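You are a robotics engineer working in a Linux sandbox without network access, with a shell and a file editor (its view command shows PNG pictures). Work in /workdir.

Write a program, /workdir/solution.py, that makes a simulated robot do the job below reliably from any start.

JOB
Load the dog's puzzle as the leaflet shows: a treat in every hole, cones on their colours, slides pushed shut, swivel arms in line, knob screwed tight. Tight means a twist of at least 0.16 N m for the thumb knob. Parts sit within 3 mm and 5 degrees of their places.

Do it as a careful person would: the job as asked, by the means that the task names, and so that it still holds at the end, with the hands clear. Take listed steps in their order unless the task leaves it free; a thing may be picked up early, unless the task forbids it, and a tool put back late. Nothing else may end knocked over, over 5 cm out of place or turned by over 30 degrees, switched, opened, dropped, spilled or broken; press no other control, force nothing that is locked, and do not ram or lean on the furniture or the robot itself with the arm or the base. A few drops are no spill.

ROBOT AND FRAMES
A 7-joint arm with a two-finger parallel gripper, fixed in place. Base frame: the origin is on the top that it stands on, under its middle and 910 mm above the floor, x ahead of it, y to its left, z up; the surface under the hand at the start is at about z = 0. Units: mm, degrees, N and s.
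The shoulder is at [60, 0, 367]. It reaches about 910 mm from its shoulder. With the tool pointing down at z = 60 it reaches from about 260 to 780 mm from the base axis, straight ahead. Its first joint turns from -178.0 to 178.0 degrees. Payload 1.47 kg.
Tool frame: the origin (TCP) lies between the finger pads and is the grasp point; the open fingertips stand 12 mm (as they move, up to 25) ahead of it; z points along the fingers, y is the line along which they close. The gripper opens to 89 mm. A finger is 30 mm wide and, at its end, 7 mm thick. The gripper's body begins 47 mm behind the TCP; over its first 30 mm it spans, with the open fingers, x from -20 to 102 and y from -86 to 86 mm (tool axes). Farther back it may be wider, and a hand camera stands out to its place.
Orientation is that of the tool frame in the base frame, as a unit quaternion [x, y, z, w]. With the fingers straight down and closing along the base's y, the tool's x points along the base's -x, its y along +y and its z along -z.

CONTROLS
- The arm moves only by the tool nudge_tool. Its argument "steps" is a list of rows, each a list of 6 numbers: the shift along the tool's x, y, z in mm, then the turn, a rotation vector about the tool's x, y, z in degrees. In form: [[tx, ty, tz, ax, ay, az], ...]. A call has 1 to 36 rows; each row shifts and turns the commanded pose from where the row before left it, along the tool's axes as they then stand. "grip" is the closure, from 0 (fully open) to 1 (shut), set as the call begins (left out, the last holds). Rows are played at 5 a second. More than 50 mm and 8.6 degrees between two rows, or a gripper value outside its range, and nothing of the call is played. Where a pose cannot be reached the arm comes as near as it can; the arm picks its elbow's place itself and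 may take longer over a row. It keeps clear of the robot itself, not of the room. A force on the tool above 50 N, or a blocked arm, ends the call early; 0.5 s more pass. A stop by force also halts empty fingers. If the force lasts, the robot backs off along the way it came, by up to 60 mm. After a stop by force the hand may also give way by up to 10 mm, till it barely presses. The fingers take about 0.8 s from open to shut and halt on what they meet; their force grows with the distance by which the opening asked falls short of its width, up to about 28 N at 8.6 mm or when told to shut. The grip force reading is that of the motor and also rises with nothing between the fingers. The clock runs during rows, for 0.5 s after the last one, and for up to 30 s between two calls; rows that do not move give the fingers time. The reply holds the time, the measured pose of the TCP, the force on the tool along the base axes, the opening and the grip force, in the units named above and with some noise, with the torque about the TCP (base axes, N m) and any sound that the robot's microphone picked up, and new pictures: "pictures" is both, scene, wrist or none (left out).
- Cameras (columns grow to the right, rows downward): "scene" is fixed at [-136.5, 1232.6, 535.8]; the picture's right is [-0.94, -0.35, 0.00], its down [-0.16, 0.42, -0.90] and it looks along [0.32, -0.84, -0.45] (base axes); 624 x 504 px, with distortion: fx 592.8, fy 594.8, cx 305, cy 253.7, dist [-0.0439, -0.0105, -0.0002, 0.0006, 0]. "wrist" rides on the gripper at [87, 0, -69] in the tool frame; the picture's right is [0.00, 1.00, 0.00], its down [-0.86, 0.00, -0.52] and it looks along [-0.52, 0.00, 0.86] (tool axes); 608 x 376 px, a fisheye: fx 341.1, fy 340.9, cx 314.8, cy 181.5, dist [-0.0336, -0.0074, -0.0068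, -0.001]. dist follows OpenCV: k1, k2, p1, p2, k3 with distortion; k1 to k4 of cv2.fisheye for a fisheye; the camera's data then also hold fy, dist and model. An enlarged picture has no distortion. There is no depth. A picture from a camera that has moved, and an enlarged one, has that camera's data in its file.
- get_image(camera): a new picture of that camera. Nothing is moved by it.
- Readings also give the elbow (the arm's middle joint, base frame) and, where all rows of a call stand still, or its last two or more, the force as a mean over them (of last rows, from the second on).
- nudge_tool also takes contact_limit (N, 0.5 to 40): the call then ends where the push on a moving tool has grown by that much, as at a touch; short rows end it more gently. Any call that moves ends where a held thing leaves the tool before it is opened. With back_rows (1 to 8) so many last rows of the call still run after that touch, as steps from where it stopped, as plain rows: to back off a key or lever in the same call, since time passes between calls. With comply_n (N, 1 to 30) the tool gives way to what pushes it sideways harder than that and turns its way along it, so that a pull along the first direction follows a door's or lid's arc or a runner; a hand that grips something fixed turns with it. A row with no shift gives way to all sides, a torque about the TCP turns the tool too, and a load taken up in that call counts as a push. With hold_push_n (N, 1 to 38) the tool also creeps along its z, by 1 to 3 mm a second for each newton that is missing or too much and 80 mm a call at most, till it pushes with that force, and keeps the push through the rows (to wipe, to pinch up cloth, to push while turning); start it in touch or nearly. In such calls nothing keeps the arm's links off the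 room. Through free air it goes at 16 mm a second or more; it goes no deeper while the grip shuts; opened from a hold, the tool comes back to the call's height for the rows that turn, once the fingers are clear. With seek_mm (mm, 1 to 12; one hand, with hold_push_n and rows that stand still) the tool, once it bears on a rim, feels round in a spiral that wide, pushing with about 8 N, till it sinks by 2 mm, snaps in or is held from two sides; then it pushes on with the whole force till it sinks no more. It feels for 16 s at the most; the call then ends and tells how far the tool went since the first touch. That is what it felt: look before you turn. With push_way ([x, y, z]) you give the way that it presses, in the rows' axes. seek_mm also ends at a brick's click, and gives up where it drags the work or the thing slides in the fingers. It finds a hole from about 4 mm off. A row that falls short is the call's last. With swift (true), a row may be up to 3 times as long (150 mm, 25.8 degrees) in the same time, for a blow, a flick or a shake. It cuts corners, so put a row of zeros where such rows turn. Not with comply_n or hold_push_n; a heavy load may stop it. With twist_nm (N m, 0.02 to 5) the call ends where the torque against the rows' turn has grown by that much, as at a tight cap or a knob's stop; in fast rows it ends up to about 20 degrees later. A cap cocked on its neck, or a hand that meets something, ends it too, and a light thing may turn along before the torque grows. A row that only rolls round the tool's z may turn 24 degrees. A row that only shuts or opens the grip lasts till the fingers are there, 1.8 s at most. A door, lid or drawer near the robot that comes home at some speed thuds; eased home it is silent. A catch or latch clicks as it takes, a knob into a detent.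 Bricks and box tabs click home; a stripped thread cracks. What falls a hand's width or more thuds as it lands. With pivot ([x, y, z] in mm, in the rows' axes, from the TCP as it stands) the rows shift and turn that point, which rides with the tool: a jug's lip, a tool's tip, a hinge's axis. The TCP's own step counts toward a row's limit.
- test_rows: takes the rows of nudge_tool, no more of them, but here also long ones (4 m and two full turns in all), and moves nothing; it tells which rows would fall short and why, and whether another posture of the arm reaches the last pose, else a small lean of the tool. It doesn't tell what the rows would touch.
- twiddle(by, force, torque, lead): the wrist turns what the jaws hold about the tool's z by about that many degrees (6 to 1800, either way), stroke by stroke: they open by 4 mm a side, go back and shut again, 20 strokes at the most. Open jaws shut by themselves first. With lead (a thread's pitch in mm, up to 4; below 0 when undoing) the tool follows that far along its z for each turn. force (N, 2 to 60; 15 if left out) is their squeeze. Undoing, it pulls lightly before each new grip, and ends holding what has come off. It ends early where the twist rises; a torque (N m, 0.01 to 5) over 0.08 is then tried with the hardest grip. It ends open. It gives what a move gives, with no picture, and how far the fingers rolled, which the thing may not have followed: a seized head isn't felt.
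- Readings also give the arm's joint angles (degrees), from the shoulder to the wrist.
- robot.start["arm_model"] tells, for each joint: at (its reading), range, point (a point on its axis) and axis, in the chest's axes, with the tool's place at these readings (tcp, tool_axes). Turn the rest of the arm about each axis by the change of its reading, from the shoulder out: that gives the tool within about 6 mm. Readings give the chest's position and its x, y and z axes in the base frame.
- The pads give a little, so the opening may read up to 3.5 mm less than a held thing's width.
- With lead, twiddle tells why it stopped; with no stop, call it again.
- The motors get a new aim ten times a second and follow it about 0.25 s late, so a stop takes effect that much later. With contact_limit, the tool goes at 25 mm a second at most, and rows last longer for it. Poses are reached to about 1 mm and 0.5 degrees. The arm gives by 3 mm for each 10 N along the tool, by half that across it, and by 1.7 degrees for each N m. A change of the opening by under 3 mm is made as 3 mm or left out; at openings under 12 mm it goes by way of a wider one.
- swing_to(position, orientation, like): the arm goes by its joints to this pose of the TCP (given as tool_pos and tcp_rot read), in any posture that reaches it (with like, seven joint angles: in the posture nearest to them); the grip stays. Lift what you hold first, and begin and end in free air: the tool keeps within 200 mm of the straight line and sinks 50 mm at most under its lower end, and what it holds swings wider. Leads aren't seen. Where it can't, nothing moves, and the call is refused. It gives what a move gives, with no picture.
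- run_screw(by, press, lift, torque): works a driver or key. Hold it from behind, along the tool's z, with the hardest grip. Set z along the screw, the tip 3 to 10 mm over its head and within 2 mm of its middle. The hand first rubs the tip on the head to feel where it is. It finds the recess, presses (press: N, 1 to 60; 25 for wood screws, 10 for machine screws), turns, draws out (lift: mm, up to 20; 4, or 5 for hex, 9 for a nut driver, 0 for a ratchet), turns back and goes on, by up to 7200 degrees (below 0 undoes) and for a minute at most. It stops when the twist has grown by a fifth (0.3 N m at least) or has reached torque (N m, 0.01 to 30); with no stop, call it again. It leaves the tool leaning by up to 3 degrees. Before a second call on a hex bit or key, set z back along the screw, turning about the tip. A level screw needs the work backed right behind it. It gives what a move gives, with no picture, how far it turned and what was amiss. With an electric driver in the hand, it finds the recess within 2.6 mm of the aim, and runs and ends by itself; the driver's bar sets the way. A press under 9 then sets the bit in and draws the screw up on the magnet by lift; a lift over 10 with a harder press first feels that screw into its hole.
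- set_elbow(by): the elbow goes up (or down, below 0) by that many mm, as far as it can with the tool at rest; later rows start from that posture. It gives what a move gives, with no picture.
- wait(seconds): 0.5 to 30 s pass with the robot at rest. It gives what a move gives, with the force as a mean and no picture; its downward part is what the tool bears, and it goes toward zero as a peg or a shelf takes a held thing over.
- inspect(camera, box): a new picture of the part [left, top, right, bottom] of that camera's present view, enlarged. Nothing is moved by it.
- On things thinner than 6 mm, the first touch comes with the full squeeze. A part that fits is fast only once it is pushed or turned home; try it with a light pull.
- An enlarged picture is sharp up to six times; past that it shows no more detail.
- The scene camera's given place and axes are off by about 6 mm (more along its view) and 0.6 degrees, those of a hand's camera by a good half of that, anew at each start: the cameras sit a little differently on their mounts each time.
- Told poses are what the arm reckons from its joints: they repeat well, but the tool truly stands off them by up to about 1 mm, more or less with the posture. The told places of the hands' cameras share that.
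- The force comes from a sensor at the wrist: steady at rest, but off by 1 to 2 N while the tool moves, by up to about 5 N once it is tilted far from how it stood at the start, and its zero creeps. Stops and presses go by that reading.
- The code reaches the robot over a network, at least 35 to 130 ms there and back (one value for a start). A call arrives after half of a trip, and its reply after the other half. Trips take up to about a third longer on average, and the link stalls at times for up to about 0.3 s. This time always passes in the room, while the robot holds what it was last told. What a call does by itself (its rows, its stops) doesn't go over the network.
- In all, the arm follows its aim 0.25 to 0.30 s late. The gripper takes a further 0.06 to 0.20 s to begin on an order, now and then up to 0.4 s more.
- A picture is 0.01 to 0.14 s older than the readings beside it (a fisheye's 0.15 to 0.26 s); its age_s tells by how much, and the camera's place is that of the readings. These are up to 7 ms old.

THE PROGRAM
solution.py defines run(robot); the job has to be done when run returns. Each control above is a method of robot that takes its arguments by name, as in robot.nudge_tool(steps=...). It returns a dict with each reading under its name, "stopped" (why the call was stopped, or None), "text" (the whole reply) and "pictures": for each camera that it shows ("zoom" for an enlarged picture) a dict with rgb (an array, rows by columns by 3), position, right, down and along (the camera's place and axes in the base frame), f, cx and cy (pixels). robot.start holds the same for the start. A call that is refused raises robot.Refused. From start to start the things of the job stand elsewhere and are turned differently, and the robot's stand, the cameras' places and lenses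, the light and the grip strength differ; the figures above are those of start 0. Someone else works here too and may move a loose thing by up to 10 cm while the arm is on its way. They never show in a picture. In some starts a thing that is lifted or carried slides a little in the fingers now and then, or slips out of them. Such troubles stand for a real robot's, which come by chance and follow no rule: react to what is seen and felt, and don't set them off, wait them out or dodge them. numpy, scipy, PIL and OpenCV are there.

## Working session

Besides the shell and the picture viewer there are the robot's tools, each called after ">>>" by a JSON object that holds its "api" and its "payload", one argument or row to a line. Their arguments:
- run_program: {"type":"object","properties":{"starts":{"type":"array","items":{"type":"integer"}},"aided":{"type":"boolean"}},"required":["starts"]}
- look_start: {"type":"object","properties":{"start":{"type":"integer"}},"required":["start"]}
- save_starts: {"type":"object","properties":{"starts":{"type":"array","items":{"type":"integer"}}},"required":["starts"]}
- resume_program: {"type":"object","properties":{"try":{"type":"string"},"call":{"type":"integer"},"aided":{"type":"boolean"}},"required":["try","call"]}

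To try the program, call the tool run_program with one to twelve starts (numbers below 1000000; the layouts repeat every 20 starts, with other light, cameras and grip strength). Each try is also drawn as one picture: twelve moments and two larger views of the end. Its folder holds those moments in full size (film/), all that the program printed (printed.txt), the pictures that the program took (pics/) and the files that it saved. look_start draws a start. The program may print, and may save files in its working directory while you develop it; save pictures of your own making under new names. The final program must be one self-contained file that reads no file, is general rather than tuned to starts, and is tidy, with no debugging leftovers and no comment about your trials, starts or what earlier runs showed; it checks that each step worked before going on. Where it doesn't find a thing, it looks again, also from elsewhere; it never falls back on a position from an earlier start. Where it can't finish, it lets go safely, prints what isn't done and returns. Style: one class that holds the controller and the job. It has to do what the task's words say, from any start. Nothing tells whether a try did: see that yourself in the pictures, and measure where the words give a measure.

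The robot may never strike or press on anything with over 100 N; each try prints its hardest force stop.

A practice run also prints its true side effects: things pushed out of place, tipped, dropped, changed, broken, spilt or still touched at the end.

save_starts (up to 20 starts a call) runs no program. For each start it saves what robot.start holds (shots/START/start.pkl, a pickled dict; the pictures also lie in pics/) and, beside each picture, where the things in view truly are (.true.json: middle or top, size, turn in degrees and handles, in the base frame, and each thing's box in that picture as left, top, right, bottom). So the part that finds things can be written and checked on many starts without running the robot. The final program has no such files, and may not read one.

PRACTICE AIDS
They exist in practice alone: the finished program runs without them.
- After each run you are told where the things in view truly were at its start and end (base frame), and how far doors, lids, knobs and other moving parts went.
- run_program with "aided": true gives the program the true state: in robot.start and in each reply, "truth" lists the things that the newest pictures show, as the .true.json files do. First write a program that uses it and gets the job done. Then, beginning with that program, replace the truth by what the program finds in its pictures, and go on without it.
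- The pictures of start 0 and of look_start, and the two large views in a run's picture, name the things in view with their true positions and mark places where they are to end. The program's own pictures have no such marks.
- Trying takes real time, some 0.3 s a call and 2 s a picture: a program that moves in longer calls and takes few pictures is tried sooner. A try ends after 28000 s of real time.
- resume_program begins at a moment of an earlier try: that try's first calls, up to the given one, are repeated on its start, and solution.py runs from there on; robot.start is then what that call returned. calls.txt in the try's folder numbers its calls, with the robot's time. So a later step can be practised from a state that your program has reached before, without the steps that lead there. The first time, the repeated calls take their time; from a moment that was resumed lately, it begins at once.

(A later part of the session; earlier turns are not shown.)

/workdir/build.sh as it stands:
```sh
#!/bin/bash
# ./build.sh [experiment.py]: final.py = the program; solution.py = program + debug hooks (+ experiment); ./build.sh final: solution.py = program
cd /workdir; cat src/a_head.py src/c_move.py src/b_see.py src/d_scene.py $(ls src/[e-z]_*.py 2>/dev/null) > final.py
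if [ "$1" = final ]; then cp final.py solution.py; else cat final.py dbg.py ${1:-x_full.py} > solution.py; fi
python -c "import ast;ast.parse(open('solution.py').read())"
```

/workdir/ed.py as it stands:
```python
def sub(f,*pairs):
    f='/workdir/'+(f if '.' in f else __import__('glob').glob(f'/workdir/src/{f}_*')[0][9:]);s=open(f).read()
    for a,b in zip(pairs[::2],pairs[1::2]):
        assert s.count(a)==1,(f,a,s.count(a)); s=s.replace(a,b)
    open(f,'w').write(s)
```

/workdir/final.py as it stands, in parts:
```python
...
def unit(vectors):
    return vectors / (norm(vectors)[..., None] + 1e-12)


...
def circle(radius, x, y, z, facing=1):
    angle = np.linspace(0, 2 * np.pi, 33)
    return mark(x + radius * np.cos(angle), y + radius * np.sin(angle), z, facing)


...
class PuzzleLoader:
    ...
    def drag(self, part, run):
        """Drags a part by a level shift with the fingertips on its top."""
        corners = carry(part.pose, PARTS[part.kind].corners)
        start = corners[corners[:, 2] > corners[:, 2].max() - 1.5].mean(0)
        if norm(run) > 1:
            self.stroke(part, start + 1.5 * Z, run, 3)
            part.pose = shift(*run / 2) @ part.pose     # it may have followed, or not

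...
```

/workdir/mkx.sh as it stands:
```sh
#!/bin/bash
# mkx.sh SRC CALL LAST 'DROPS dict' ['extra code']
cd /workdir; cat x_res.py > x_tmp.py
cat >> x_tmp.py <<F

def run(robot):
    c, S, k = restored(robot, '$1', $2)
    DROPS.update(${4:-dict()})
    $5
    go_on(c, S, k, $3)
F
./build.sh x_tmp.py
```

```bash
cd /workdir && cat x_res.py x_stress.py x_full.py dbg.py; diff -r src src_041 | head -150
```

```text
def resumed(robot):
    r = Spy(robot); r.start = dict(robot.wait(seconds=0.5))
    r.start.update(pictures=robot.get_image(camera='wrist')['pictures'], arm_model={'at': [-23.97, 5.52, -2.6, 120.29, 0.34, 54.19, 153.3], 'range': [[-175.0, 175.0], [-116.0, 118.0], [-175.0, 175.0], [-3.0, 181.0], [-175.0, 175.0], [-95.0, 178.0], [-175.0, 175.0]], 'point': [[60.0, 0.0, 0.0], [60.0, 0.0, 0.0], [85.7, -11.4, 291.7], [132.5, -34.8, 286.6], [421.2, -179.9, 149.1], [421.2, -179.9, 149.1], [489.1, -214.0, 52.2]], 'axis': [[0.0, 0.0, 1.0], [0.4063, 0.9137, 0.0], [0.0879, -0.0391, 0.9954], [0.4471, 0.8945, -0.0044], [0.7243, -0.3649, -0.5849], [0.4502, 0.8929, 0.0004], [0.0004, 0.0003, -1.0]], 'slides': [False, False, False, False, False, False, False], 'tcp': [489.2, -214.0, -97.6], 'tool_axes': [[-1.0, 0.0009, -0.0004], [0.0009, 1.0, 0.0003], [0.0004, 0.0003, -1.0]]})
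    r.start['chest position'], r.start['chest axes'] = [0.1, 0.0, 367.0], [[1.0, -0.0002, 0.0], [0.0002, 1.0, 0.0], [0.0, 0.0, 1.0]]
    return PuzzleLoader(r)


def restored(robot, src, call):
    import glob
    c = resumed(robot); d = '/workdir/runs/' + src
    P = pickle.load(gzip.open([x for x in sorted(glob.glob(d + '/p*.pkl')) if int(x[-8:-4]) >= call][0]))
    V = pickle.load(open(d + '/v030.pkl', 'rb'))
    c.elbow_room = P['room'].astype(np.float32); c.ground = P["ground"]; c.tabletop = P['top']
    c.base, c.loose = P['base'], [Record(**p) for p in P['loose']]
    c.hand_eye, c.balance = V['hand_eye'], V['balance']
    S = list(leaflet()); k = [s.name for s in S].index(P['seat']); c.seated = S[:k]
    c.in_view = np.ones((690, 900), bool); c.in_the_open = c.elbow_room > 0; c.redraw(); c.strays.add(S[k].kind)
    return c, S, k


DROPS = {}
_line_up = PuzzleLoader.line_up
def line_up(self, seat, entry):
    k = [s.name for s in leaflet()].index(seat.name)
    if DROPS.get(k):
        dx, dy, h = DROPS[k].pop(0)
        self.travel(shift(*self.base[:3, :2] @ (dx, dy)) @ self.carrying(entry, seat.rim + h))
        self.open_to(PARTS[seat.kind].width + 6); self.state = self.robot.wait(seconds=1)
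        log(f'DROPPED {seat.name} {dx} {dy} {h}')
        return None
    return _line_up(self, seat, entry)
PuzzleLoader.line_up = line_up


def go_on(c, S, first, last):
    try:
        for seat in S[first:last + 1]:
            m = c.fill(seat); print(seat.name, round(m, 2), round(c.state['t']), end='; ')
            if m == np.inf and seat.rim == POST_TOP: break
            c.seated.append(seat); c.redraw()
        c.withdraw()
    except Exception: log(traceback.format_exc()); print('CRASH', traceback.format_exc()[-400:])


RNG = [None]; DONE = set(); CUR = [None]
_fill2 = PuzzleLoader.fill
def fill2(self, seat):
    CUR[0] = seat.name if RNG[0].random() < (0.2 if seat.kind == 'treat' else 0.35) else None
    return _fill2(self, seat)
PuzzleLoader.fill = fill2
_travel2 = PuzzleLoader.travel
def travel2(self, goal):
    if not (self.held and CUR[0] and norm(gap(self.aim, goal)[:2]) > 60): return _travel2(self, goal)
    legs = []; self.follow = lambda leg: legs.append(leg) or True
    _travel2(self, goal); del self.follow
    if not legs: return False
    CUR[0] = None; k = RNG[0].integers(1, sum(len(l.poses) for l in legs) + 1)
    for leg in legs:
        if k <= len(leg.poses): self.feel(leg.poses[:k], 30, 10); break
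        k -= len(leg.poses)
        if not self.follow(leg): break
    self.open_to(PARTS[self.held.kind].width + 6); self.state = self.robot.wait(seconds=1)
    log(f'DROPPED {self.held.kind} at {self.aim[:3,3]} local {carry(np.linalg.inv(self.base), self.aim[None,:3,3])[0]} #{CALLS[0]}')
    return False
PuzzleLoader.travel = travel2


def run(robot):
    RNG[0] = np.random.default_rng(int(robot.start['pictures']['wrist']['rgb'].sum()))
    c = PuzzleLoader(Spy(robot))
    try: c.load()
    except Exception: log(traceback.format_exc()); print('CRASH', traceback.format_exc()[-300:])
    print(c.state['t'], 's', CALLS[0], 'calls', round(time.process_time()), 'cpu')


def run(robot):
    c = PuzzleLoader(Spy(robot))
    try: c.load()
    except Exception: log(traceback.format_exc()); print('CRASH', traceback.format_exc()[-300:])
    print(c.state['t'], 's', CALLS[0], 'calls', round(time.process_time()), 'cpu', {k: round(v) for k, v in STAT.items()})


# ---- development only
import pickle, time, functools, traceback
np.set_printoptions(precision=1, suppress=True, linewidth=250)
LOG = open('log.txt', 'w'); DEPTH = [0]; VIEWS = []
def brief(v):
    if isinstance(v, np.ndarray):
        if v.shape == (4, 4): return f'<{v[:3,3]} y{heading(v[:,0]):.1f} t{min(tilt(v),180-tilt(v)) if tilt(v)>135 else tilt(v):.1f}>'
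        return str(v) if v.size < 13 else f'arr{v.shape}'
    if isinstance(v, Record):
        if hasattr(v, 'rgb'): return f'v{v.n}'
        if hasattr(v, 'name'): return v.name
        if hasattr(v, 'corners'): return getattr(v, 'colour', 'body')
        return '{' + ' '.join(f'{k}={brief(x)}' for k, x in vars(v).items() if k in ('kind', 'pose', 'offset', 'cost', 'direct', 'merit', 'hold', 'misfit')) + '}'
    if isinstance(v, (list, tuple)): return '[' + ','.join(brief(x) for x in v[:8]) + ']'
    if isinstance(v, (float, np.floating)): return f'{v:.2f}'
    return str(v)[:60]
def log(*a): print('  ' * DEPTH[0], *a, file=LOG, flush=True, sep='')
def traced(name, head=False):
    f = getattr(PuzzleLoader, name, None)
    if f is None: return
    @functools.wraps(f)
    def g(self, *a, **k):
        t = time.process_time()
        args = ' '.join([brief(x) for x in a] + [f'{n}={brief(x)}' for n, x in k.items() if n not in ('cover', 'axes', 'slack')])
        if head: log(f'>{name} {args} @{self.state["t"]} #{CALLS[0]}'); DEPTH[0] += 1
        try: r = f(self, *a, **k)
        finally: DEPTH[0] -= head
        log(f'<{name} ' if head else f'{name} {args} ', '-> ', brief(r), f' ({time.process_time()-t:.1f})')
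        return r
    setattr(PuzzleLoader, name, g)
CALLS = [0]
class Spy:
    def __init__(s, r): s.r = r; s.start = r.start; s.Refused = r.Refused
    def __getattr__(s, n):
        def g(**k):
            try: r = getattr(s.r, n)(**k)
            except s.r.Refused as e: log(f'!! {n} refused {np.array(k.get("position",0))} {np.array(k.get("like",0))} {str(e)[:200]}'); raise
            CALLS[0] += 1
            extra = [l for l in r['text'].split('\n') if any(w in l for w in ('sound', 'heard', 'microphone', 'thud', 'click'))]
            if r.get('stopped') or extra or 'grip' in k or n == 'twiddle':
                log(f'. #{CALLS[0]} {n} g={k.get("grip",-1):.2f} {r.get("tool_pos")} F{r.get("ft_force")} w{r.get("gripper_width")} {r.get("grasp_force")}N {(r.get("stopped") or "")[:110]} {extra or ""} {r.get("fingers rolled","")}')
            return r
        return g
_record = PuzzleLoader.record
def record(self, picture):
    v = _record(self, picture); v.n = len(VIEWS)
    VIEWS.append(None)
    pickle.dump(dict(pic=picture, state={k: self.state[k] for k in ('tool_pos', 'tcp_rot', 'gripper_width', 'joint angles')}, held=self.held and dict(kind=self.held.kind, offset=self.held.offset), hand_eye=self.hand_eye, base=self.base, balance=self.balance, call=CALLS[0],
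                     loose=[dict(kind=p.kind, pose=p.pose) for p in self.loose], seated=[getattr(s, 'name', '') for s in self.seated]), open(f'v{v.n:03d}.pkl', 'wb'))
    return v
PuzzleLoader.record = record
for n in 'look_round calibrate study fill pick place set_aside find_base tighten align check line_up push_shut drag coax make_room'.split(): traced(n, True)
for n in 'measure plan see_base see_held lower best_stroke best_put'.split(): traced(n)
_fit = PuzzleLoader.fit
def fit(self, model, pose, views, *a, **k):
    r = _fit(self, model, pose, views, *a, **k)
    import sys
    who = sys._getframe(1).f_code.co_name
    if who == 'see_seat': SEAT.append(round(r[1], 2))
    elif who not in ('recognise', 'measure', 'lies_there'): log(f'fit {who} {brief(views)} {r[1]:.2f} d{gap(pose, r[0])}')
    return r
PuzzleLoader.fit = fit
SEAT = []
_see_seat = PuzzleLoader.see_seat
def see_seat(self, seat):
    SEAT.clear(); r = _see_seat(self, seat)
    log(f'fit see_seat [v{len(VIEWS)-1}] {max(SEAT):.2f} n{len(SEAT)} first {SEAT[0]} ', '' if r is None else gap(self.base @ seat.pose, r))
    return r
PuzzleLoader.see_seat = see_seat
_travel = PuzzleLoader.travel
def travel(self, goal):
    r = _travel(self, goal)
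    if not r: log('travel failed ', brief(goal))
    return r
PuzzleLoader.travel = travel
_plan = PuzzleLoader.plan
def plan(self, part, seat, attempt):
    pickle.dump(dict(room=self.elbow_room.astype(np.float16), ground=self.ground.astype(np.uint8), top=self.tabletop, loose=[vars(p) for p in self.loose], i=[p is part for p in self.loose].index(True), base=self.base, seat=seat.name, balked=self.balked), gzip.open(f'p{CALLS[0]:04d}.pkl', 'wb'))
    return _plan(self, part, seat, attempt)
PuzzleLoader.plan = plan
import gzip

_follow = PuzzleLoader.follow
def follow(self, leg):
    t = self.state['t']; r = _follow(self, leg)
    STAT['straight' if leg.straight else 'glide' if leg.tight.any() else 'swing'] += self.state['t'] - t
    if not r or leg.cost > 100: log(f'leg {"straight" if leg.straight else "curved"} tight {leg.tight}/{len(leg.poses)} cost {leg.cost:.0f} {self.state["t"]-t:.0f}s -> {r} {brief(leg.poses[-1])}')
    return r
PuzzleLoader.follow = follow
STAT = dict(straight=0, glide=0, swing=0)
diff -r src/a_head.py src_041/a_head.py
189,192c189,190
<         [circle(4.5, 0, 0, 0, -1), circle(4.5, 0, 0, 23), circle(14.9, -36, 0, 23),
<          circle(14.9, 36, 0, 23)],
<         colour='white', round=False, width=46, side=(0, 23), span=48, aside=(0, 15, 30),
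<         rests=(0, 22, 160, 180), rights=65, count=2),
---
>         [circle(4.5, 0, 0, 23), circle(14.9, -36, 0, 23), circle(14.9, 36, 0, 23)],
>         colour='white', round=False, width=46, side=(0, 23), span=48, aside=(0, 15, 30), count=2),
195,196c193
<         colour='brown', round=False, width=46, side=(0, 12), span=48, aside=(0, 15, 30),
<         rests=(0, 22)),
---
>         colour='brown', round=False, width=46, side=(0, 12), span=48, aside=(0, 15, 30)),
200c197
<         aside=(0, 4, 8), lowest=9, rests=(0, 25, 50, 80, 125), rights=30, count=2),
---
>         aside=(0, 4, 8), lowest=9, count=2),
diff -r src/d_scene.py src_041/d_scene.py
199,200c199
<         least = 0.8 if kind in self.strays else 0.95
<         return Record(kind=kind, pose=pose, merit=merit, misses=0) if merit > least else None
---
>         return Record(kind=kind, pose=pose, merit=merit, misses=0) if merit > 0.95 else None
224,225c223,224
<         quarters = turn(Z, [0, 90] if part.kind == 'slide' else [0])
<         rounds = [[part.pose, *self.resting(model, point, yaw, 0) @ quarters],
---
>         rounds = [[part.pose] + [self.resting(model, point, yaw + quarter, 0)
>                                  for quarter in ((0, 90) if part.kind == 'slide' else (0,))],
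228,229c227,228
<                   [self.resting(model, point, yaw + swivel, lean) @ quarter for quarter in quarters
<                    for lean in model.rests[1:] for swivel in range(0, 360, 30)]]
---
>                   [self.resting(model, point, yaw, lean) for lean in model.rests[1:]
>                    for yaw in range(0, 360, 30)]]
diff -r src/e_plan.py src_041/e_plan.py
18c18
<         corner = height - 15 * abs(np.sin(np.radians(pitch))) - 60 * (abs(pitch) > 90)
---
>         corner = height - 15 * abs(np.sin(np.radians(pitch)))
131,133c131,132
<         leans = {0: 0, model.rights: max(8, 2 * model.rights - 50)}
<         leans.update({lean: 45 + lean / 2.5 for lean in model.rests
<                       if model.round and 80 < lean < tilt(pose) + 10})
---
>         leans = {0: 0, model.rights: 8}
>         leans.update({lean: 45 + lean / 2.5 for lean in model.rests if 80 < lean < tilt(pose) + 10})
diff -r src/f_job.py src_041/f_job.py
74,75c74,75
<         turns = turn(Z, np.arange(0, 360, 30)) if model.round else ()
<         level = [pose, *(pose @ spin @ shift(x=3) for spin in turns[::2])]
---
>         turns = turn(Z, np.arange(0, 360, 60)) if model.round else ()
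>         level = [pose, *(pose @ spin @ shift(x=3) for spin in turns)]
77,79c77,78
<         leaning = [pose @ spin @ shift(x=aside) @ leant(model, lean) for spin in turns
<                    for lean, aside in ((20, -5), (20, 0), (40, 3), (65, 3), (90, 1), (90, 4))]
<         fair = FAIR_FIT + 0.07 * (seat.kind == 'slide')     # the treat under it has a like outline
---
>         leaning = [pose @ spin @ shift(x=aside) @ leant(model, lean)
>                    for lean, aside in ((20, -5), (20, 0), (40, 3), (90, 0)) for spin in turns]
81c80
<         for starts, sway, least in ((level, 2, fair), (leaning, 20, GOOD_FIT)):
---
>         for starts, sway, least in ((level, 2, FAIR_FIT), (leaning, 20, GOOD_FIT)):
84c83
<                                         slack=(4, 4, 2, sway, sway, sway + 4), cover=cover)
---
>                                         slack=(4, 4, 2, sway, sway, 6), cover=cover)
319,320d317
<         elif abs(axis[2]) < 0.3:
<             self.drag(part, 20 * np.sign(axis @ inward) * unit(axis * [1, 1, 0]))
322c319,320
<             way = -np.sign(axis[2]) * unit(axis * [1, 1, 0])
---
>             sense = -axis[2] if abs(axis[2]) > 0.3 else axis @ inward
>             way = np.sign(sense) * unit(axis * [1, 1, 0])
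409,417c407,408
<     def occupies(self, part, seat):
<         return self.apart(part, self.base @ seat.pose) < 20
< 
<     def fetch(self, seat):
<         """A loose part for a seat, measured closely, or None; one that is in the way goes first."""
<         def urgency(part):
<             on_base = self.read(self.support, self.middle(part)) > MAT_HEIGHT
<             return part.merit - part.misses + on_base + 9 * self.occupies(part, seat)
< 
---
>     def fetch(self, kind):
>         """A loose part of that kind, measured closely, or None; one on the base goes first."""
422c413
<                 parts = [part for part in self.likeliest(seat.kind) if part.merit > 0.6]
---
>                 parts = [part for part in self.likeliest(kind) if part.merit > 0.6]
425c416,417
<                 part = self.study(max(parts, key=urgency))
---
>                 part = self.study(max(parts, key=lambda part: part.merit - part.misses
>                                       + (self.read(self.support, self.middle(part)) > MAT_HEIGHT)))
435,437c427
<             if part.kind == 'treat' and self.occupies(part, seat):
<                 self.coax(part, seat)
<             elif plan is None or (plan.cost > 80 and part.misses > 0.5):
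---
>             if plan is None or (plan.cost > 80 and part.misses > 0.5):
452c442
<             if released or (seat.kind == 'treat' and 'treat' in self.strays):
---
>             if released or seat.kind in self.strays:
470c460
<             part = self.fetch(seat)
---
>             part = self.fetch(seat.kind)
```

```bash
cd /workdir && python - <<'E'
from ed import sub
sub('f', '''        elif abs(axis[2]) < 0.3:
            self.drag(part, 20 * np.sign(axis @ inward) * unit(axis * [1, 1, 0]))
        else:
            way = -np.sign(axis[2]) * unit(axis * [1, 1, 0])
''', '''        else:
            sense = -axis[2] if abs(axis[2]) > 0.3 else axis @ inward
            way = np.sign(sense) * unit(axis * [1, 1, 0])
''')
E
ls runs/042_start103/p*.pkl | xargs -n1 basename | tr '\n' ' '; echo; grep -n "DROPPED\|>fill\|look_round" runs/042_start103/log.txt | cut -c1-150 | tail -25
```

```text
p0083.pkl p0161.pkl p0213.pkl p0275.pkl p0326.pkl p0379.pkl p0432.pkl p0474.pkl p0533.pkl 
1:>look_round 0 @1.2 #1
7:<look_round -> True (20.0)
8:>fill treat under the blue cone @75.1 #59
34:      DROPPED treat at [329.1 233.2 146.8] local [ -3.   92.4 147. ] #101
65:  >look_round 0 @167.7 #115
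68:  <look_round -> True (10.9)
101:>fill treat under the green cone @273.6 #191
145:>fill treat under the yellow cone @349.1 #248
189:>fill treat under the red cone @430.9 #308
233:>fill treat under the left slide @495.6 #359
277:>fill treat under the right slide @572.3 #412
336:>fill left slide @640.1 #465
381:>fill right slide @741.7 #523
398:      DROPPED slide at [319.8  66.2 161.4] local [165.   85.3 161.3] #552
429:  >look_round 0 @793.5 #566
432:  <look_round -> True (11.8)
435:  >look_round 20 @838.5 #603
437:  <look_round -> True (11.1)
441:  >look_round 10 @917.3 #653
443:  <look_round -> True (11.1)
```

```bash
cd /workdir && cat src/d_scene.py
```

```text
    # ---------------------------------------------------------------- finding things

    def sweep(self, stations):
        """Wide pictures from high above, at stations of (bearing, radius, tool pitch)."""
        views = []
        for bearing, radius, pitch in stations:
            pose = (shift(*self.shoulder[:2], 420) @ turn(Z, bearing) @ shift(x=radius)
                    @ turn(Y, -pitch) @ FLIP)
            if self.travel(pose):
                views.append(self.photo())
        return views

    def survey(self, offset=0):
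        """Pictures of the counter within reach: a near round, and a far one where it goes on."""
        bearings = np.arange(offset - 130, 111, 40)
        if abs(self.state['joint angles'][0] - 110) < abs(self.state['joint angles'][0] + 130):
            bearings = bearings[::-1]
        views = self.sweep((bearing, 440, 12) for bearing in bearings)
        (surface,), _ = self.from_above(views, self.surface, 0, 4)
        arc = turn(Z, np.arange(-20, 21))[:, :3, 0] * 590
        far = [bearing for bearing in np.minimum(bearings[::-1] + 20, 105) if self.read(
            surface, carry(shift(*self.shoulder) @ turn(Z, bearing), arc)).mean() > 0.15]
        return views + self.sweep((bearing, 540, 40) for bearing in far)

    def surface(self, view):
        self.colours(view)
        return [view.surface], view.usable

    def calibrate(self, views):
        """Finds the base, then the camera's true mount from several looks at it."""
        self.base = self.spot_base(views)
        if self.base is None:
            return False
        deck = np.array([(x, y, DECK) for x in range(-60, 61, 6) for y in range(-25, 96, 6)])
        colour = self.sample(views, carry(self.base, deck))
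        self.balance = np.clip(BASE_TINT * colour[1] / colour, 0.7, 1.4).astype(np.float32)
        self.chart(views)
        radial = self.base[:3, 3] - self.shoulder
        spot = (shift(*self.shoulder[:2]) @ turn(Z, heading(radial))
                @ shift(x=max(norm(radial[:2]) + 30, 290)))
        middle = self.base[:3, 3] + DECK * Z
        poses = [spot @ shift(z=200) @ turn(Z, yaw) @ FLIP for yaw in (-135, -45, 45, 135)]
        yaws, pitches = np.array([(110, 40, -70, -110, 0, 70), (25, -15, 25, 25, -15, 25)])
        slanted = self.facing(middle, heading(radial) + yaws, pitches, 330)
        joints, reached = self.inverse(slanted)
        poses += list(slanted[reached & (self.hazard(slanted, joints)[0] < 15)][:3])
        looks = [self.photo() for pose in poses if self.travel(pose)]
        rough = self.spot_base(looks)
        if len(looks) < 4 or rough is None:
            return False
        self.base, score = self.fit(BASE, rough, looks, (12, 12, 8, 8, 5, 5, 3, 2, 1.5, 1, 1),
                                    slack=(30, 30, 0.5, 0.05, 0.05, 10), calibrate=True)
        views += looks
        return score > 0.55

    def facing(self, point, yaw, pitch, distance):
        """Tool poses from which the camera sees a point just above its picture's middle."""
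        sight = (self.lens.mount @ turn(X, 7))[:3, 2]
        target = self.lens.mount[:3, 3] + distance * sight
        return shift(*point) @ turn(Z, yaw) @ turn(Y, -pitch) @ FLIP @ shift(*-target)

    def chart(self, views):
        """Maps the counter and its mats anew from survey pictures."""
        for view in views:
            view.masks = None
        (surface,), _ = self.from_above(views, self.surface, 0, 4)
        (mats,), _ = self.from_above(
            views, lambda view: ([self.colours(view)['mat']], view.usable), MAT_HEIGHT)
        self.ground[:] = 0
        for outline in self.patches(mats > 0.5, 2, 10000):
            cv2.fillConvexPoly(self.ground, outline, MAT_HEIGHT)
        self.tabletop = np.zeros(MAP_SIZE, np.uint8)
        for outline in self.patches(surface > 0.6, 4, 50000, merge=True):
            cv2.fillConvexPoly(self.tabletop, outline, 1)
        self.in_view, self.in_the_open = np.zeros((2,) + mats.shape, bool)
        self.carve(views)

    def patches(self, mask, pitch, least, merge=False):
        """Rectangles, in map cells, round a mask's patches of at least that area."""
        mask = cv2.morphologyEx(mask.astype(np.uint8), cv2.MORPH_OPEN, self.disc(4))
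        outlines = [outline * pitch for outline
                    in cv2.findContours(mask, cv2.RETR_EXTERNAL, cv2.CHAIN_APPROX_SIMPLE)[0]
                    if cv2.contourArea(outline) * pitch ** 2 > least]
        if merge and outlines:
            outlines = [np.vstack(outlines)]
        return [cv2.boxPoints(cv2.minAreaRect(outline)).round().astype(np.int32)
                for outline in outlines]

    def carve(self, views):
        """Bulky things stand where none of the pictures so far has shown the counter."""
        for view in views:
            (clear,), weight = self.from_above([view], self.surface, 5)
            self.in_view |= weight > 0.03
            self.in_the_open |= (weight > 0.03) & (clear > 0.5)
        hidden = self.in_view & ~self.in_the_open & (self.tabletop[::2, ::2] > 0)
        known = [(self.base, BASE), (np.eye(4), PLATE)]
        known += [(part.pose, PARTS[part.kind]) for part in self.loose if part.merit > CREDIBLE]
        for pose, model in known:
            hidden &= ~self.footprint(model, pose, hidden.shape, MAP_CORNER, 2, 10)
        hidden = cv2.morphologyEx(hidden.astype(np.uint8), cv2.MORPH_CLOSE, self.disc(3))
        core = ndimage.distance_transform_edt(hidden) > 23
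        bulky = hidden * (ndimage.distance_transform_edt(~core) < 40) * core.any()
        bulky = ndimage.binary_fill_holes(cv2.morphologyEx(bulky, cv2.MORPH_CLOSE, self.disc(22)))
        room = ndimage.distance_transform_edt(~bulky) - ndimage.distance_transform_edt(bulky)
        room = 2 * room if bulky.any() else room + 500
        self.elbow_room = room.astype(np.float32)
        self.redraw()

    def take_stock(self, views):
        """Brings the list of loose parts up to date where these wide pictures show the counter."""
        for view in views:
            self.colours(view)
        vacant = (self.tabletop[::2, ::2] > 0) & (norm(self.grid(2) - self.shoulder) < REACH)
        area = vacant.shape, MAP_CORNER, 2
        stock = [part for part in self.loose
                 if part.merit > CREDIBLE and self.lies_there(part, views)]
        doubted = [part for part in self.loose if not any(part is other for other in stock)]
        for part in stock:
            vacant &= ~self.footprint(PARTS[part.kind], part.pose, *area, 3)
        for kind, model in PARTS.items():
            if model.count == sum(seat.kind == kind for seat in self.seated):
                continue
            radii = norm(model.corners[:, :2])
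            brim = model.corners[radii > radii.max() - 0.1, 2].max()
            maps, weight = self.from_above(
                views, lambda view: (self.loose_layers(view, model.colour), view.usable),
                cv2.blur(self.support, (5, 5)) + brim)
            known = [part for part in doubted if part.kind == kind]
            tint = maps[0] * vacant * (self.elbow_room > (-25 if model.round else -60))
            matches = self.matches(tint, maps[1:], model, 2, 0.45)
            for rough, match in islice(matches, model.count + 4):
                part = min(known, key=lambda old: self.apart(old, rough), default=None)
                if part is not None and self.apart(part, rough) < 8 + model.width / 4:
                    known = [old for old in known if old is not part]
                else:
                    part = self.recognise(kind, rough, match, views)
                if part is not None:
                    stock.append(part)
            stock += [part for part in known
                      if weight[self.footprint(model, part.pose, *area, 8)].min() < 0.1]
            for view in views:
                view.blurs.clear()
            for part in stock:
                if part.kind == kind and part.merit > 1.1:
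                    vacant &= ~self.footprint(model, part.pose, *area, 3)
        self.loose = stock
        self.carve(views)

    def loose_layers(self, view, colour):
        """The pixels of a colour that aren't the puzzle's own, and the picture's tones."""
        fixed = [(self.base @ seat.pose, body) for seat in self.seated
                 for body in PARTS[seat.kind].solids if PARTS[seat.kind].colour == colour]
        if colour == 'brown':
            fixed += [(self.base, body) for body in BASE.solids[2:]]
        return [view.masks[colour] * ~self.silhouette(view, fixed, 3),
                *np.moveaxis(np.sqrt(view.rgb + np.float32(2)), 2, 0)]

    def nearest(self, views, point):
        """The closest of the wide pictures that show a point."""
        return sorted((view for view in views if self.usable(view, point[None])[0]),
                      key=lambda view: norm(self.eye(view)[:3, 3] - point))[:4]

    def lies_there(self, part, views):
        """Whether wide pictures show a part's edges in its known place, or can't tell."""
        point, cover = self.middle(part), self.neighbours(part)
        views = [view for view in self.nearest(views, point)
                 if norm(self.eye(view)[:3, 3] - point) < 600
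                 and not self.hidden(point[None], self.eye(view)[:3, 3], cover)[0]]
        return not views or self.fit(PARTS[part.kind], part.pose, views, (4, 3, 2, 1.5),
                                     slack=(4, 4, 1, 2, 2, 4), cover=cover)[1] > FAIR_FIT

    @staticmethod
    def middle(part):
        return carry(part.pose, PARTS[part.kind].middle[None])[0]

    def apart(self, part, pose):
        return norm((self.middle(part) - pose[:3, 3])[:2])

    def supersede(self, part):
        """Strikes off the sightings that a close look has shown to be of this part."""
        self.loose = [other for other in self.loose
                      if other is part or self.apart(other, shift(*self.middle(part))) > 20
                      or (other.kind != part.kind and other.merit > CREDIBLE)]

    def resting(self, model, point, yaw, lean):
        """The pose of a part that lies with its middle over a point."""
        return shift(*point[:2], self.read(self.support, point)) @ turn(Z, yaw) @ leant(model, lean)

    def recognise(self, kind, rough, match, views):
        """A new loose part, if the edges in the pictures bear out a patch of its colour."""
        model, point = PARTS[kind], rough[:3, 3]
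        start = self.resting(model, point, heading(rough[:, 0]), 0)
        pose, score = self.fit(model, start, self.nearest(views, point), (7, 5, 3, 2, 1.5),
                               slack=(9, 9, 3, 4, 4, 15))
        merit = match + score - 0.2 * (self.read(self.support, point) > MAT_HEIGHT)
        if merit < 1.6:                     # the leaflet shows likenesses of the parts
            merit += min(self.read(self.elbow_room, point) + 8, 0) / 50
        least = 0.8 if kind in self.strays else 0.95
        return Record(kind=kind, pose=pose, merit=merit, misses=0) if merit > least else None

    def neighbours(self, part):
        """The bodies that may hide some of a loose part; in a hollow, the slab is taken lower."""
        floor = self.read(self.support, self.middle(part))
        sink = shift(z=floor - DECK if MAT_HEIGHT < floor < DECK else 0)
        return [(sink @ pose if body is SLAB else pose, body) for pose, body in self.bodies(part)
                if norm(pose[:3, 3] - part.pose[:3, 3]) < 230]

    @staticmethod
    def settled(model, pose):
        """A measured pose made level if it nearly is; a round part gets a level y axis."""
        if tilt(pose) < (6 if model.round else 2):
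            attitude = turn(Z, heading(pose[:, 0]))
        elif model.round:
            attitude = turn(Z, heading(pose[:, 2])) @ turn(Y, tilt(pose))
        else:
            return pose
        return shift(*carry(pose, model.middle[None])[0]) @ attitude @ shift(*-model.middle)

    def measure(self, part, views):
        """Fits a part in close pictures, trying the ways in which it can lie; returns the score."""
        model, point = PARTS[part.kind], self.middle(part)
        cover, yaw = self.neighbours(part), heading(part.pose[:, 0])
        quarters = turn(Z, [0, 90] if part.kind == 'slide' else [0])
        rounds = [[part.pose, *self.resting(model, point, yaw, 0) @ quarters],
                  [self.resting(model, point + 8 * side, yaw, 0)
                   for side in turn(Z, yaw + np.arange(0, 360, 60))[:, :3, 0]],
                  [self.resting(model, point, yaw + swivel, lean) @ quarter for quarter in quarters
                   for lean in model.rests[1:] for swivel in range(0, 360, 30)]]
        best = 0.0
        for starts in rounds:
            for start in starts:
                pose, score = self.fit(model, start, views, (6, 4, 3, 2, 1.2, 0.8, 0.6),
                                       slack=(9, 9, 9, 20, 20, 20), cover=cover)
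                if score > best:
                    best, part.pose = score, self.settled(model, pose)
            if best > GOOD_FIT:
                break
        return best

    def viewpoints(self, part, earlier):
        """Tool poses with a clear sight of a part, from a new side if there are earlier views."""
        point = self.middle(part)
        self.redraw(part)
        yaws, pitches = np.meshgrid(np.arange(0, 360, 20), (-10, 5, 20, 35, 50))
        poses = np.vstack([self.facing(point, yaws.ravel(), pitches.ravel(), distance)
                           for distance in (240, 310)])
        joints, reached = self.inverse(poses)
        eyes = (poses @ self.lens.mount)[:, :3, 3]
        sight = point + np.linspace(0.1, 1, 25)[:, None] * (eyes - point)[:, None]
        cost = (abs(joints - self.state['joint angles']).max(1) / 30 + norm(eyes - point) / 40
                + self.crowding(sight[:, 3:], 10)
                + 10 * ((self.depth(6, sight) > 0) | (self.clearance(sight, PLATE) < 6)))
        for view in earlier:
            cosine = unit(eyes - point) @ unit(self.eye(view)[:3, 3] - point)
            cost += np.maximum(40 - np.degrees(np.arccos(np.clip(cosine, -1, 1))), 0)
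        self.redraw()
        hazard, tight = self.hazard(poses, joints)
        order = np.argsort(cost + hazard + 2 * tight)
        return poses[order[(reached & (hazard < 15))[order]][:5]]

    def study(self, part):
        """Looks at a loose part from two sides, following it if it has been moved.

        Returns the part as it lies now, with its close pictures, or None.
        """
        views = []
        for _ in range(4):
            if not any(self.travel(pose) for pose in self.viewpoints(part, views)):
                break
            self.take_stock([self.photo()])
            if not any(other is part for other in self.loose):
                near = [other for other in self.loose
                        if other.kind == part.kind and self.apart(other, part.pose) < 130]
                if near:
                    part, views = min(near, key=lambda other: self.apart(other, part.pose)), []
                elif len(views) > 1:
                    return None
                else:                       # it may be half hidden: the close pictures will tell
                    part.merit = 1.0
                    self.loose.append(part)
            views.append(self.close_up(carry(part.pose, PARTS[part.kind].corners), 14))
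            if len(views) > 1 and self.measure(part, views[-2:]) > FAIR_FIT:
                part.merit = 2.0
                self.supersede(part)
                return part
        part.merit = min(part.merit, 1.5) - 0.6
        return None
```

```bash
cd /workdir && ./mkx.sh 042_start103 520 7 'dict()' 'c.loose=[p for p in c.loose if p.kind!="slide"]' && sed -n 398,430p runs/042_start103/log.txt | cut -c1-160 | grep -v "^ *fit" | head -20
```

```text
      DROPPED slide at [319.8  66.2 161.4] local [165.   85.3 161.3] #552
    <line_up -> None (0.2)
    see_held  -> False (0.3)
  <place -> None (0.5)
  >check right slide @780.9 #554
    see_base  -> True (0.1)
    see_base  -> True (0.1)
    see_base  -> True (0.1)
  <check -> {kind=slide pose=<[169.6 152.6  26. ] y-90.6 t0.0> merit=2.00 misfit=inf} (1.1)
  >look_round 0 @793.5 #566
    . #567 nudge_tool g=0.00 [170.6, 152.6, 189.4] F[-0.6, -0.1, -0.2] w89.0 0.1N   
```

>>> {"api": "resume_program", "payload": {
  "try": "042_start103",
  "call": 566
}}

```text
start 103: the program ran to its end; ended at 939 s after 95 calls; force stops 0; side effects: none; picture: runs/045_start103/film.png
truly, at the start (base frame, mm): dog puzzle base middle [220.0, 235.0, 52.0], turned -90.0 degrees; dog treat middle [124.0, 651.0, 18.0], turned 93.0 degrees; dog treat middle [33.0, 531.0, 8.0], turned -110.0 degrees; dog treat middle [228.0, 448.0, 8.0], turned -18.0 degrees; dog treat middle [134.0, 596.0, 18.0], turned 1.0 degrees; dog treat middle [338.0, 517.0, 8.0], turned -22.0 degrees; dog treat middle [427.0, 645.0, 8.0], turned 28.0 degrees; dog treat middle [365.0, 699.0, 18.0], turned 136.0 degrees; dog treat middle [-14.0, 647.0, 8.0], turned -115.0 degrees; dog treat middle [132.0, 723.0, 18.0], turned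 87.0 degrees; dog treat middle [398.0, 357.0, 8.0], turned -80.0 degrees; red cone middle [117.0, 451.0, 25.0], turned -95.0 degrees; yellow cone middle [331.0, 448.0, 25.0], turned 27.0 degrees; green cone middle [13.0, 398.0, 25.0], turned 115.0 degrees; blue cone middle [282.0, 672.0, 35.0], turned 111.0 degrees; slide cover middle [407.0, 24.0, 14.0], turned 79.0 degrees
truly, at the end (base frame, mm): dog puzzle base middle [236.0, 231.0, 52.0], turned -91.0 degrees; dog treat middle [124.0, 651.0, 18.0], turned 93.0 degrees; dog treat middle [239.0, 122.0, 27.0], turned -12.0 degrees; dog treat middle [308.0, 341.0, 27.0], turned 3.0 degrees; dog treat middle [305.0, 121.0, 27.0], turned -33.0 degrees; dog treat middle [243.0, 341.0, 27.0], turned 33.0 degrees; dog treat middle [-14.0, 647.0, 8.0], turned -115.0 degrees; dog treat middle [132.0, 723.0, 18.0], turned 87.0 degrees; dog treat middle [355.0, 258.0, 8.0], turned -9.0 degrees; red cone middle [117.0, 451.0, 25.0], turned -95.0 degrees; yellow cone middle [377.0, 386.0, 25.0], turned 24.0 degrees; green cone middle [13.0, 398.0, 25.0], turned 115.0 degrees; blue cone middle [282.0, 672.0, 35.0], turned 111.0 degrees; slide cover middle [170.0, 313.0, 40.0], turned 89.0 degrees; slide cover middle [170.0, 151.0, 40.0], turned -91.0 degrees; swivel arm middle [408.0, 141.0, 12.0], turned 97.0 degrees
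right slide 0.42 933;
```

```bash
cd /workdir && ls runs/042_start106/p*.pkl | xargs -n1 basename | tr '\n' ' '; echo; grep -n "DROPPED\|>fill\|look_round" runs/042_start106/log.txt | cut -c1-150 | tail -12; ./mkx.sh 042_start106 1395 12 'dict()' 'c.loose=[p for p in c.loose if p.kind!="arm"]'; tail -8 solution.py
```

```text
p0072.pkl p0117.pkl p0160.pkl p0198.pkl p0283.pkl p0335.pkl p0389.pkl p0432.pkl p0513.pkl p0580.pkl p0612.pkl p0669.pkl p0751.pkl p0805.pkl p0854.pkl p1004.pkl p1041.pkl p1089.pkl p1183.pkl p1234.pkl p1313.pkl p1355.pkl p1395.pkl p1480.pkl p1532.pkl p1626.pkl p1758.pkl p1861.pkl p1989.pkl p2107.pkl p2210.pkl p2309.pkl p2403.pkl p2519.pkl p2642.pkl 
1585:  >look_round 0 @3146.0 #2053
1588:  <look_round -> True (8.2)
1669:  >look_round 0 @3281.6 #2156
1672:  <look_round -> True (9.1)
1738:  >look_round 0 @3419.0 #2257
1741:  <look_round -> True (8.9)
1801:  >look_round 0 @3543.6 #2351
1804:  <look_round -> True (9.3)
1899:  >look_round 0 @3692.8 #2467
1902:  <look_round -> True (9.1)
2036:  >look_round 0 @3850.3 #2590
2039:  <look_round -> True (8.7)
        c.withdraw()
    except Exception: log(traceback.format_exc()); print('CRASH', traceback.format_exc()[-400:])

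def run(robot):
    c, S, k = restored(robot, '042_start106', 1395)
    DROPS.update(dict())
    c.loose=[p for p in c.loose if p.kind!="arm"]
    go_on(c, S, k, 12)
```

>>> {"api": "resume_program", "payload": {
  "try": "042_start106",
  "call": 1414
}}

```text
start 106: the program ran to its end; ended at 4162 s after 1617 calls; force stops 0; side effects: none; picture: runs/046_start106/film.png
truly, at the start (base frame, mm): dog puzzle base middle [313.0, 127.0, 52.0], turned -89.0 degrees; dog treat middle [42.0, 601.0, 8.0], turned 10.0 degrees; dog treat middle [74.0, 369.0, 8.0], turned -9.0 degrees; dog treat middle [142.0, 741.0, 8.0], turned -29.0 degrees; dog treat middle [77.0, 303.0, 8.0], turned 55.0 degrees; dog treat middle [302.0, 344.0, 8.0], turned -51.0 degrees; dog treat middle [474.0, 354.0, 8.0], turned -142.0 degrees; dog treat middle [263.0, 657.0, 18.0], turned 117.0 degrees; dog treat middle [237.0, 369.0, 8.0], turned -75.0 degrees; dog treat middle [196.0, 580.0, 18.0], turned -132.0 degrees; dog treat middle [454.0, 292.0, 8.0], turned 68.0 degrees; red cone middle [-2.0, 444.0, 25.0], turned -136.0 degrees; yellow cone middle [288.0, 454.0, 35.0], turned -104.0 degrees; green cone middle [508.0, 594.0, 25.0], turned 113.0 degrees; blue cone middle [426.0, 638.0, 35.0], turned 8.0 degrees; slide cover middle [476.0, -272.0, 14.0], turned 148.0 degrees
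truly, at the end (base frame, mm): dog puzzle base middle [312.0, 127.0, 52.0], turned -89.0 degrees; dog treat middle [42.0, 601.0, 8.0], turned 10.0 degrees; dog treat middle [380.0, 240.0, 27.0], turned -10.0 degrees; dog treat middle [142.0, 741.0, 8.0], turned -29.0 degrees; dog treat middle [182.0, 302.0, 8.0], turned 38.0 degrees; dog treat middle [263.0, 657.0, 18.0], turned 117.0 degrees; red cone middle [316.0, 238.0, 49.0], turned -138.0 degrees; yellow cone middle [283.0, 321.0, 21.0], turned 176.0 degrees; green cone middle [385.0, 14.0, 53.0], turned -83.0 degrees; blue cone middle [320.0, 17.0, 49.0], turned -120.0 degrees; slide cover middle [245.0, 207.0, 40.0], turned 91.0 degrees; slide cover middle [249.0, 45.0, 40.0], turned 91.0 degrees; swivel arm middle [313.0, 128.0, 59.0], turned -50.0 degrees; swivel arm middle [350.0, 361.0, 12.0], turned -90.0 degrees; swivel cover middle [297.0, -265.0, 15.0], turned -97.0 degrees; thumb knob middle [115.0, -273.0, 12.0], turned 140.0 degrees
lower swivel arm inf 4156;
```

```bash
cd /workdir && grep -v "^ *fit\|^ *\. #\|see_base\|best_put\|lower " runs/046_start106/log.txt | cut -c1-190 | head -70
```

```text
  >make_room  @2330.5 #0
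  <make_room -> None (0.0)
  >look_round 20 @2330.5 #0
  <look_round -> True (7.5)
  >study {kind=arm pose=<[307.4 133.   32.9] y130.7 t3.5> merit=1.12} @2368.9 #33
    measure {kind=arm pose=<[307.4 133.   32.9] y130.7 t3.5> merit=1.12} [v12,v14] -> 0.40 (2.0)
    measure {kind=arm pose=<[312.2 135.7  62. ] y-54.7 t21.9> merit=1.12} [v14,v16] -> 0.40 (2.0)
    measure {kind=arm pose=<[312.2 136.2  62.5] y-55.1 t25.0> merit=1.12} [v16,v18] -> 0.27 (1.9)
  <study -> None (10.9)
  >study {kind=arm pose=<[ 398.7 -126.2   10.3] y164.5 t0.4> merit=2.10} @2405.9 #53
    measure {kind=arm pose=<[ 398.7 -126.2   10.3] y164.5 t0.4> merit=2.10} [v20,v22] -> 1.00 (0.1)
  <study -> {kind=arm pose=<[ 398.8 -127.9   10. ] y164.4 t0.0> merit=2.00} (2.3)
  >pick {kind=arm pose=<[ 398.8 -127.9   10. ] y164.4 t0.0> merit=2.00} {cost=8.61 hold=<[ 0.   0.  31.3] y0.0 t0.0> direct=True} @2417.1 #61
  <pick -> True (0.2)
      see_held  -> True (0.0)
    <line_up -> <[352.4 128.3  34.2] y-88.8 t0.0> (0.4)
      see_held  -> True (0.0)
    <line_up -> <[352.1 128.5  34.4] y-88.8 t0.0> (0.2)
      see_held  -> True (0.0)
    <line_up -> <[352.1 128.3  34.4] y-88.8 t0.0> (0.2)
      see_held  -> True (0.1)
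    <line_up -> <[352.1 128.5  34.4] y-88.8 t0.0> (0.2)
      see_held  -> True (0.0)
    <line_up -> <[352.  128.5  34.2] y-88.8 t0.0> (0.2)
      see_held  -> True (0.0)
    <line_up -> <[352.  128.5  34.4] y-88.8 t0.0> (0.2)
      see_held  -> True (0.0)
    <line_up -> <[352.2 128.6  34.3] y-88.8 t0.0> (0.2)
      see_held  -> True (0.0)
    <line_up -> <[352.2 128.5  34.5] y-88.8 t0.0> (0.2)
  <place -> None (1.8)
  >set_aside  @2551.2 #184
    see_held  -> True (0.0)
    see_held  -> True (0.0)
  <set_aside -> True (0.5)
  >make_room  @2569.9 #196
  <make_room -> None (0.0)
  >study {kind=arm pose=<[350. 360.   0.] y-90.0 t0.0> merit=2.00} @2569.9 #196
    measure {kind=arm pose=<[350. 360.   0.] y-90.0 t0.0> merit=2.00} [v43,v45] -> 1.00 (0.1)
  <study -> {kind=arm pose=<[350.2 360.7   0.2] y-89.8 t0.0> merit=2.00} (3.0)
  >pick {kind=arm pose=<[350.2 360.7   0.2] y-89.8 t0.0> merit=2.00} {cost=8.74 hold=<[ 0.   0.  31.3] y0.0 t0.0> direct=True} @2577.3 #204
  <pick -> True (0.2)
      see_held  -> True (0.1)
    <line_up -> <[353.  127.7  34.3] y91.2 t0.0> (0.4)
      see_held  -> True (0.1)
    <line_up -> <[353.  127.7  34.1] y91.2 t0.0> (0.2)
      see_held  -> True (0.1)
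    <line_up -> <[353.  127.7  34.1] y91.2 t0.0> (0.2)
      see_held  -> True (0.1)
    <line_up -> <[352.9 127.7  34.2] y91.2 t0.0> (0.2)
      see_held  -> True (0.1)
    <line_up -> <[352.9 127.4  34.1] y91.2 t0.0> (0.2)
      see_held  -> True (0.1)
    <line_up -> <[353.1 127.4  34. ] y91.2 t0.0> (0.2)
      see_held  -> True (0.1)
    <line_up -> <[352.6 127.6  34.1] y91.2 t0.0> (0.2)
      see_held  -> True (0.1)
    <line_up -> <[352.8 127.6  34.1] y91.2 t0.0> (0.2)
  <place -> None (2.3)
  >set_aside  @2709.5 #322
    see_held  -> True (0.1)
    see_held  -> True (0.1)
  <set_aside -> True (0.6)
  >make_room  @2727.8 #334
  <make_room -> None (0.0)
  >study {kind=arm pose=<[350. 360.   0.] y90.0 t0.0> merit=2.00} @2727.8 #334
    measure {kind=arm pose=<[350. 360.   0.] y90.0 t0.0> merit=2.00} [v66,v68] -> 1.00 (0.2)
  <study -> {kind=arm pose=<[350.  360.6   0.2] y90.0 t0.0> merit=2.00} (3.2)
  >pick {kind=arm pose=<[350.  360.6   0.2] y90.0 t0.0> merit=2.00} {cost=8.79 hold=<[ 0.   0.  31.3] y0.0 t0.0> direct=True} @2736.0 #342
  <pick -> True (0.2)
```

View /workdir/runs/046_start106/film.png

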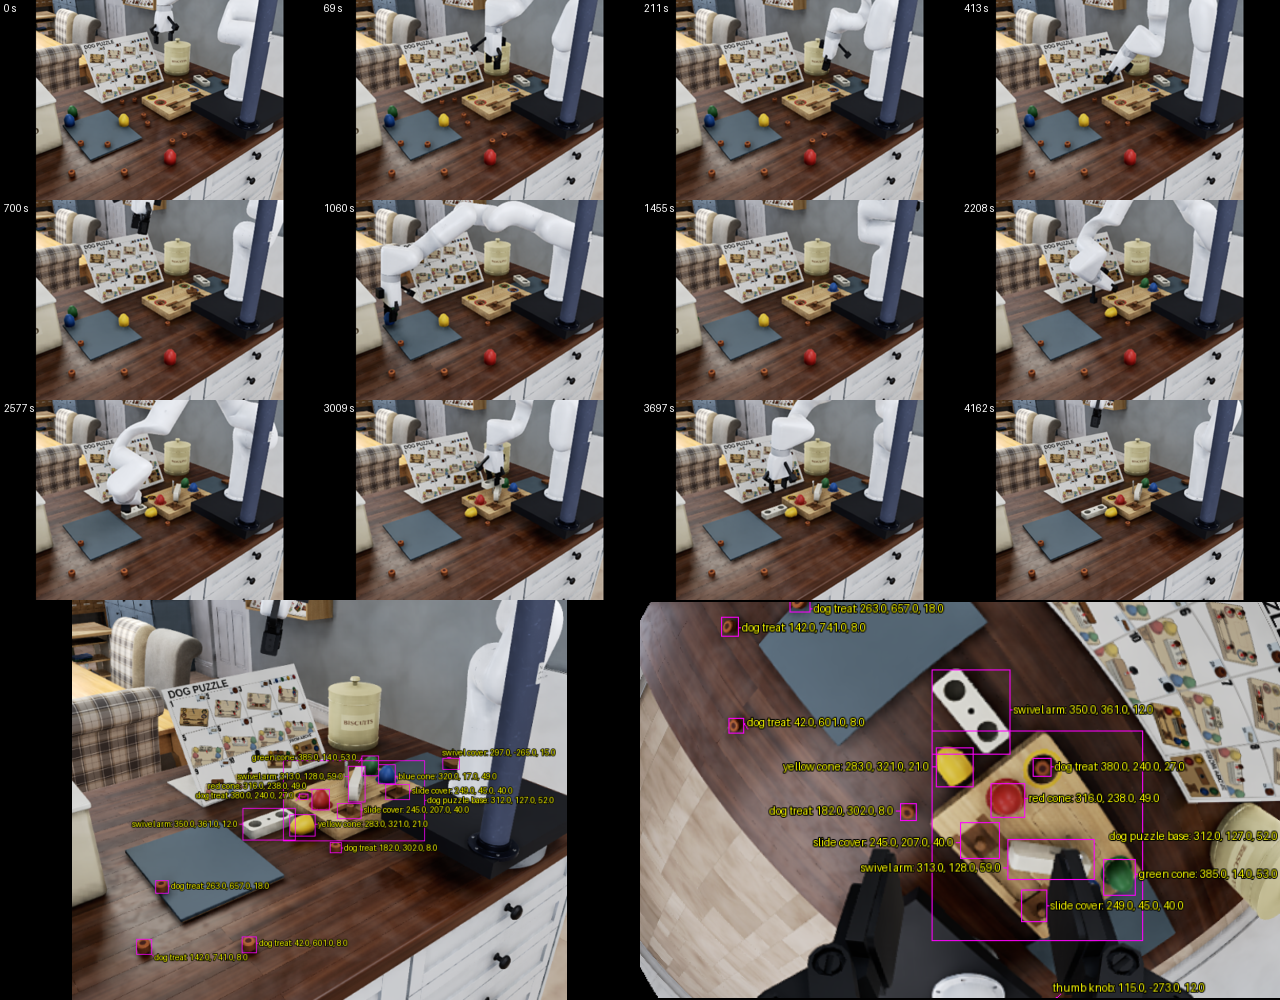

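```bash
cd /workdir && python - <<'E'
from ed import sub
sub('a', '''        [circle(4.5, 0, 0, 0, -1), circle(4.5, 0, 0, 23), circle(14.9, -36, 0, 23),
         circle(14.9, 36, 0, 23)],
''', '''        [circle(4.5, 0, 0, 23), circle(14.9, -36, 0, 23), circle(14.9, 36, 0, 23)],
''', "rests=(0, 22, 160, 180), rights=65, count=2),", "rests=(0, 22), count=2),")
sub('e', "leans = {0: 0, model.rights: max(8, 2 * model.rights - 50)}", "leans = {0: 0, model.rights: 8}")
E
./build.sh && awk 'length>100' final.py | wc -l; cp -r src src_047
diff -r src src_041 | grep -c '^[<>]'
```

```text
0
61
```

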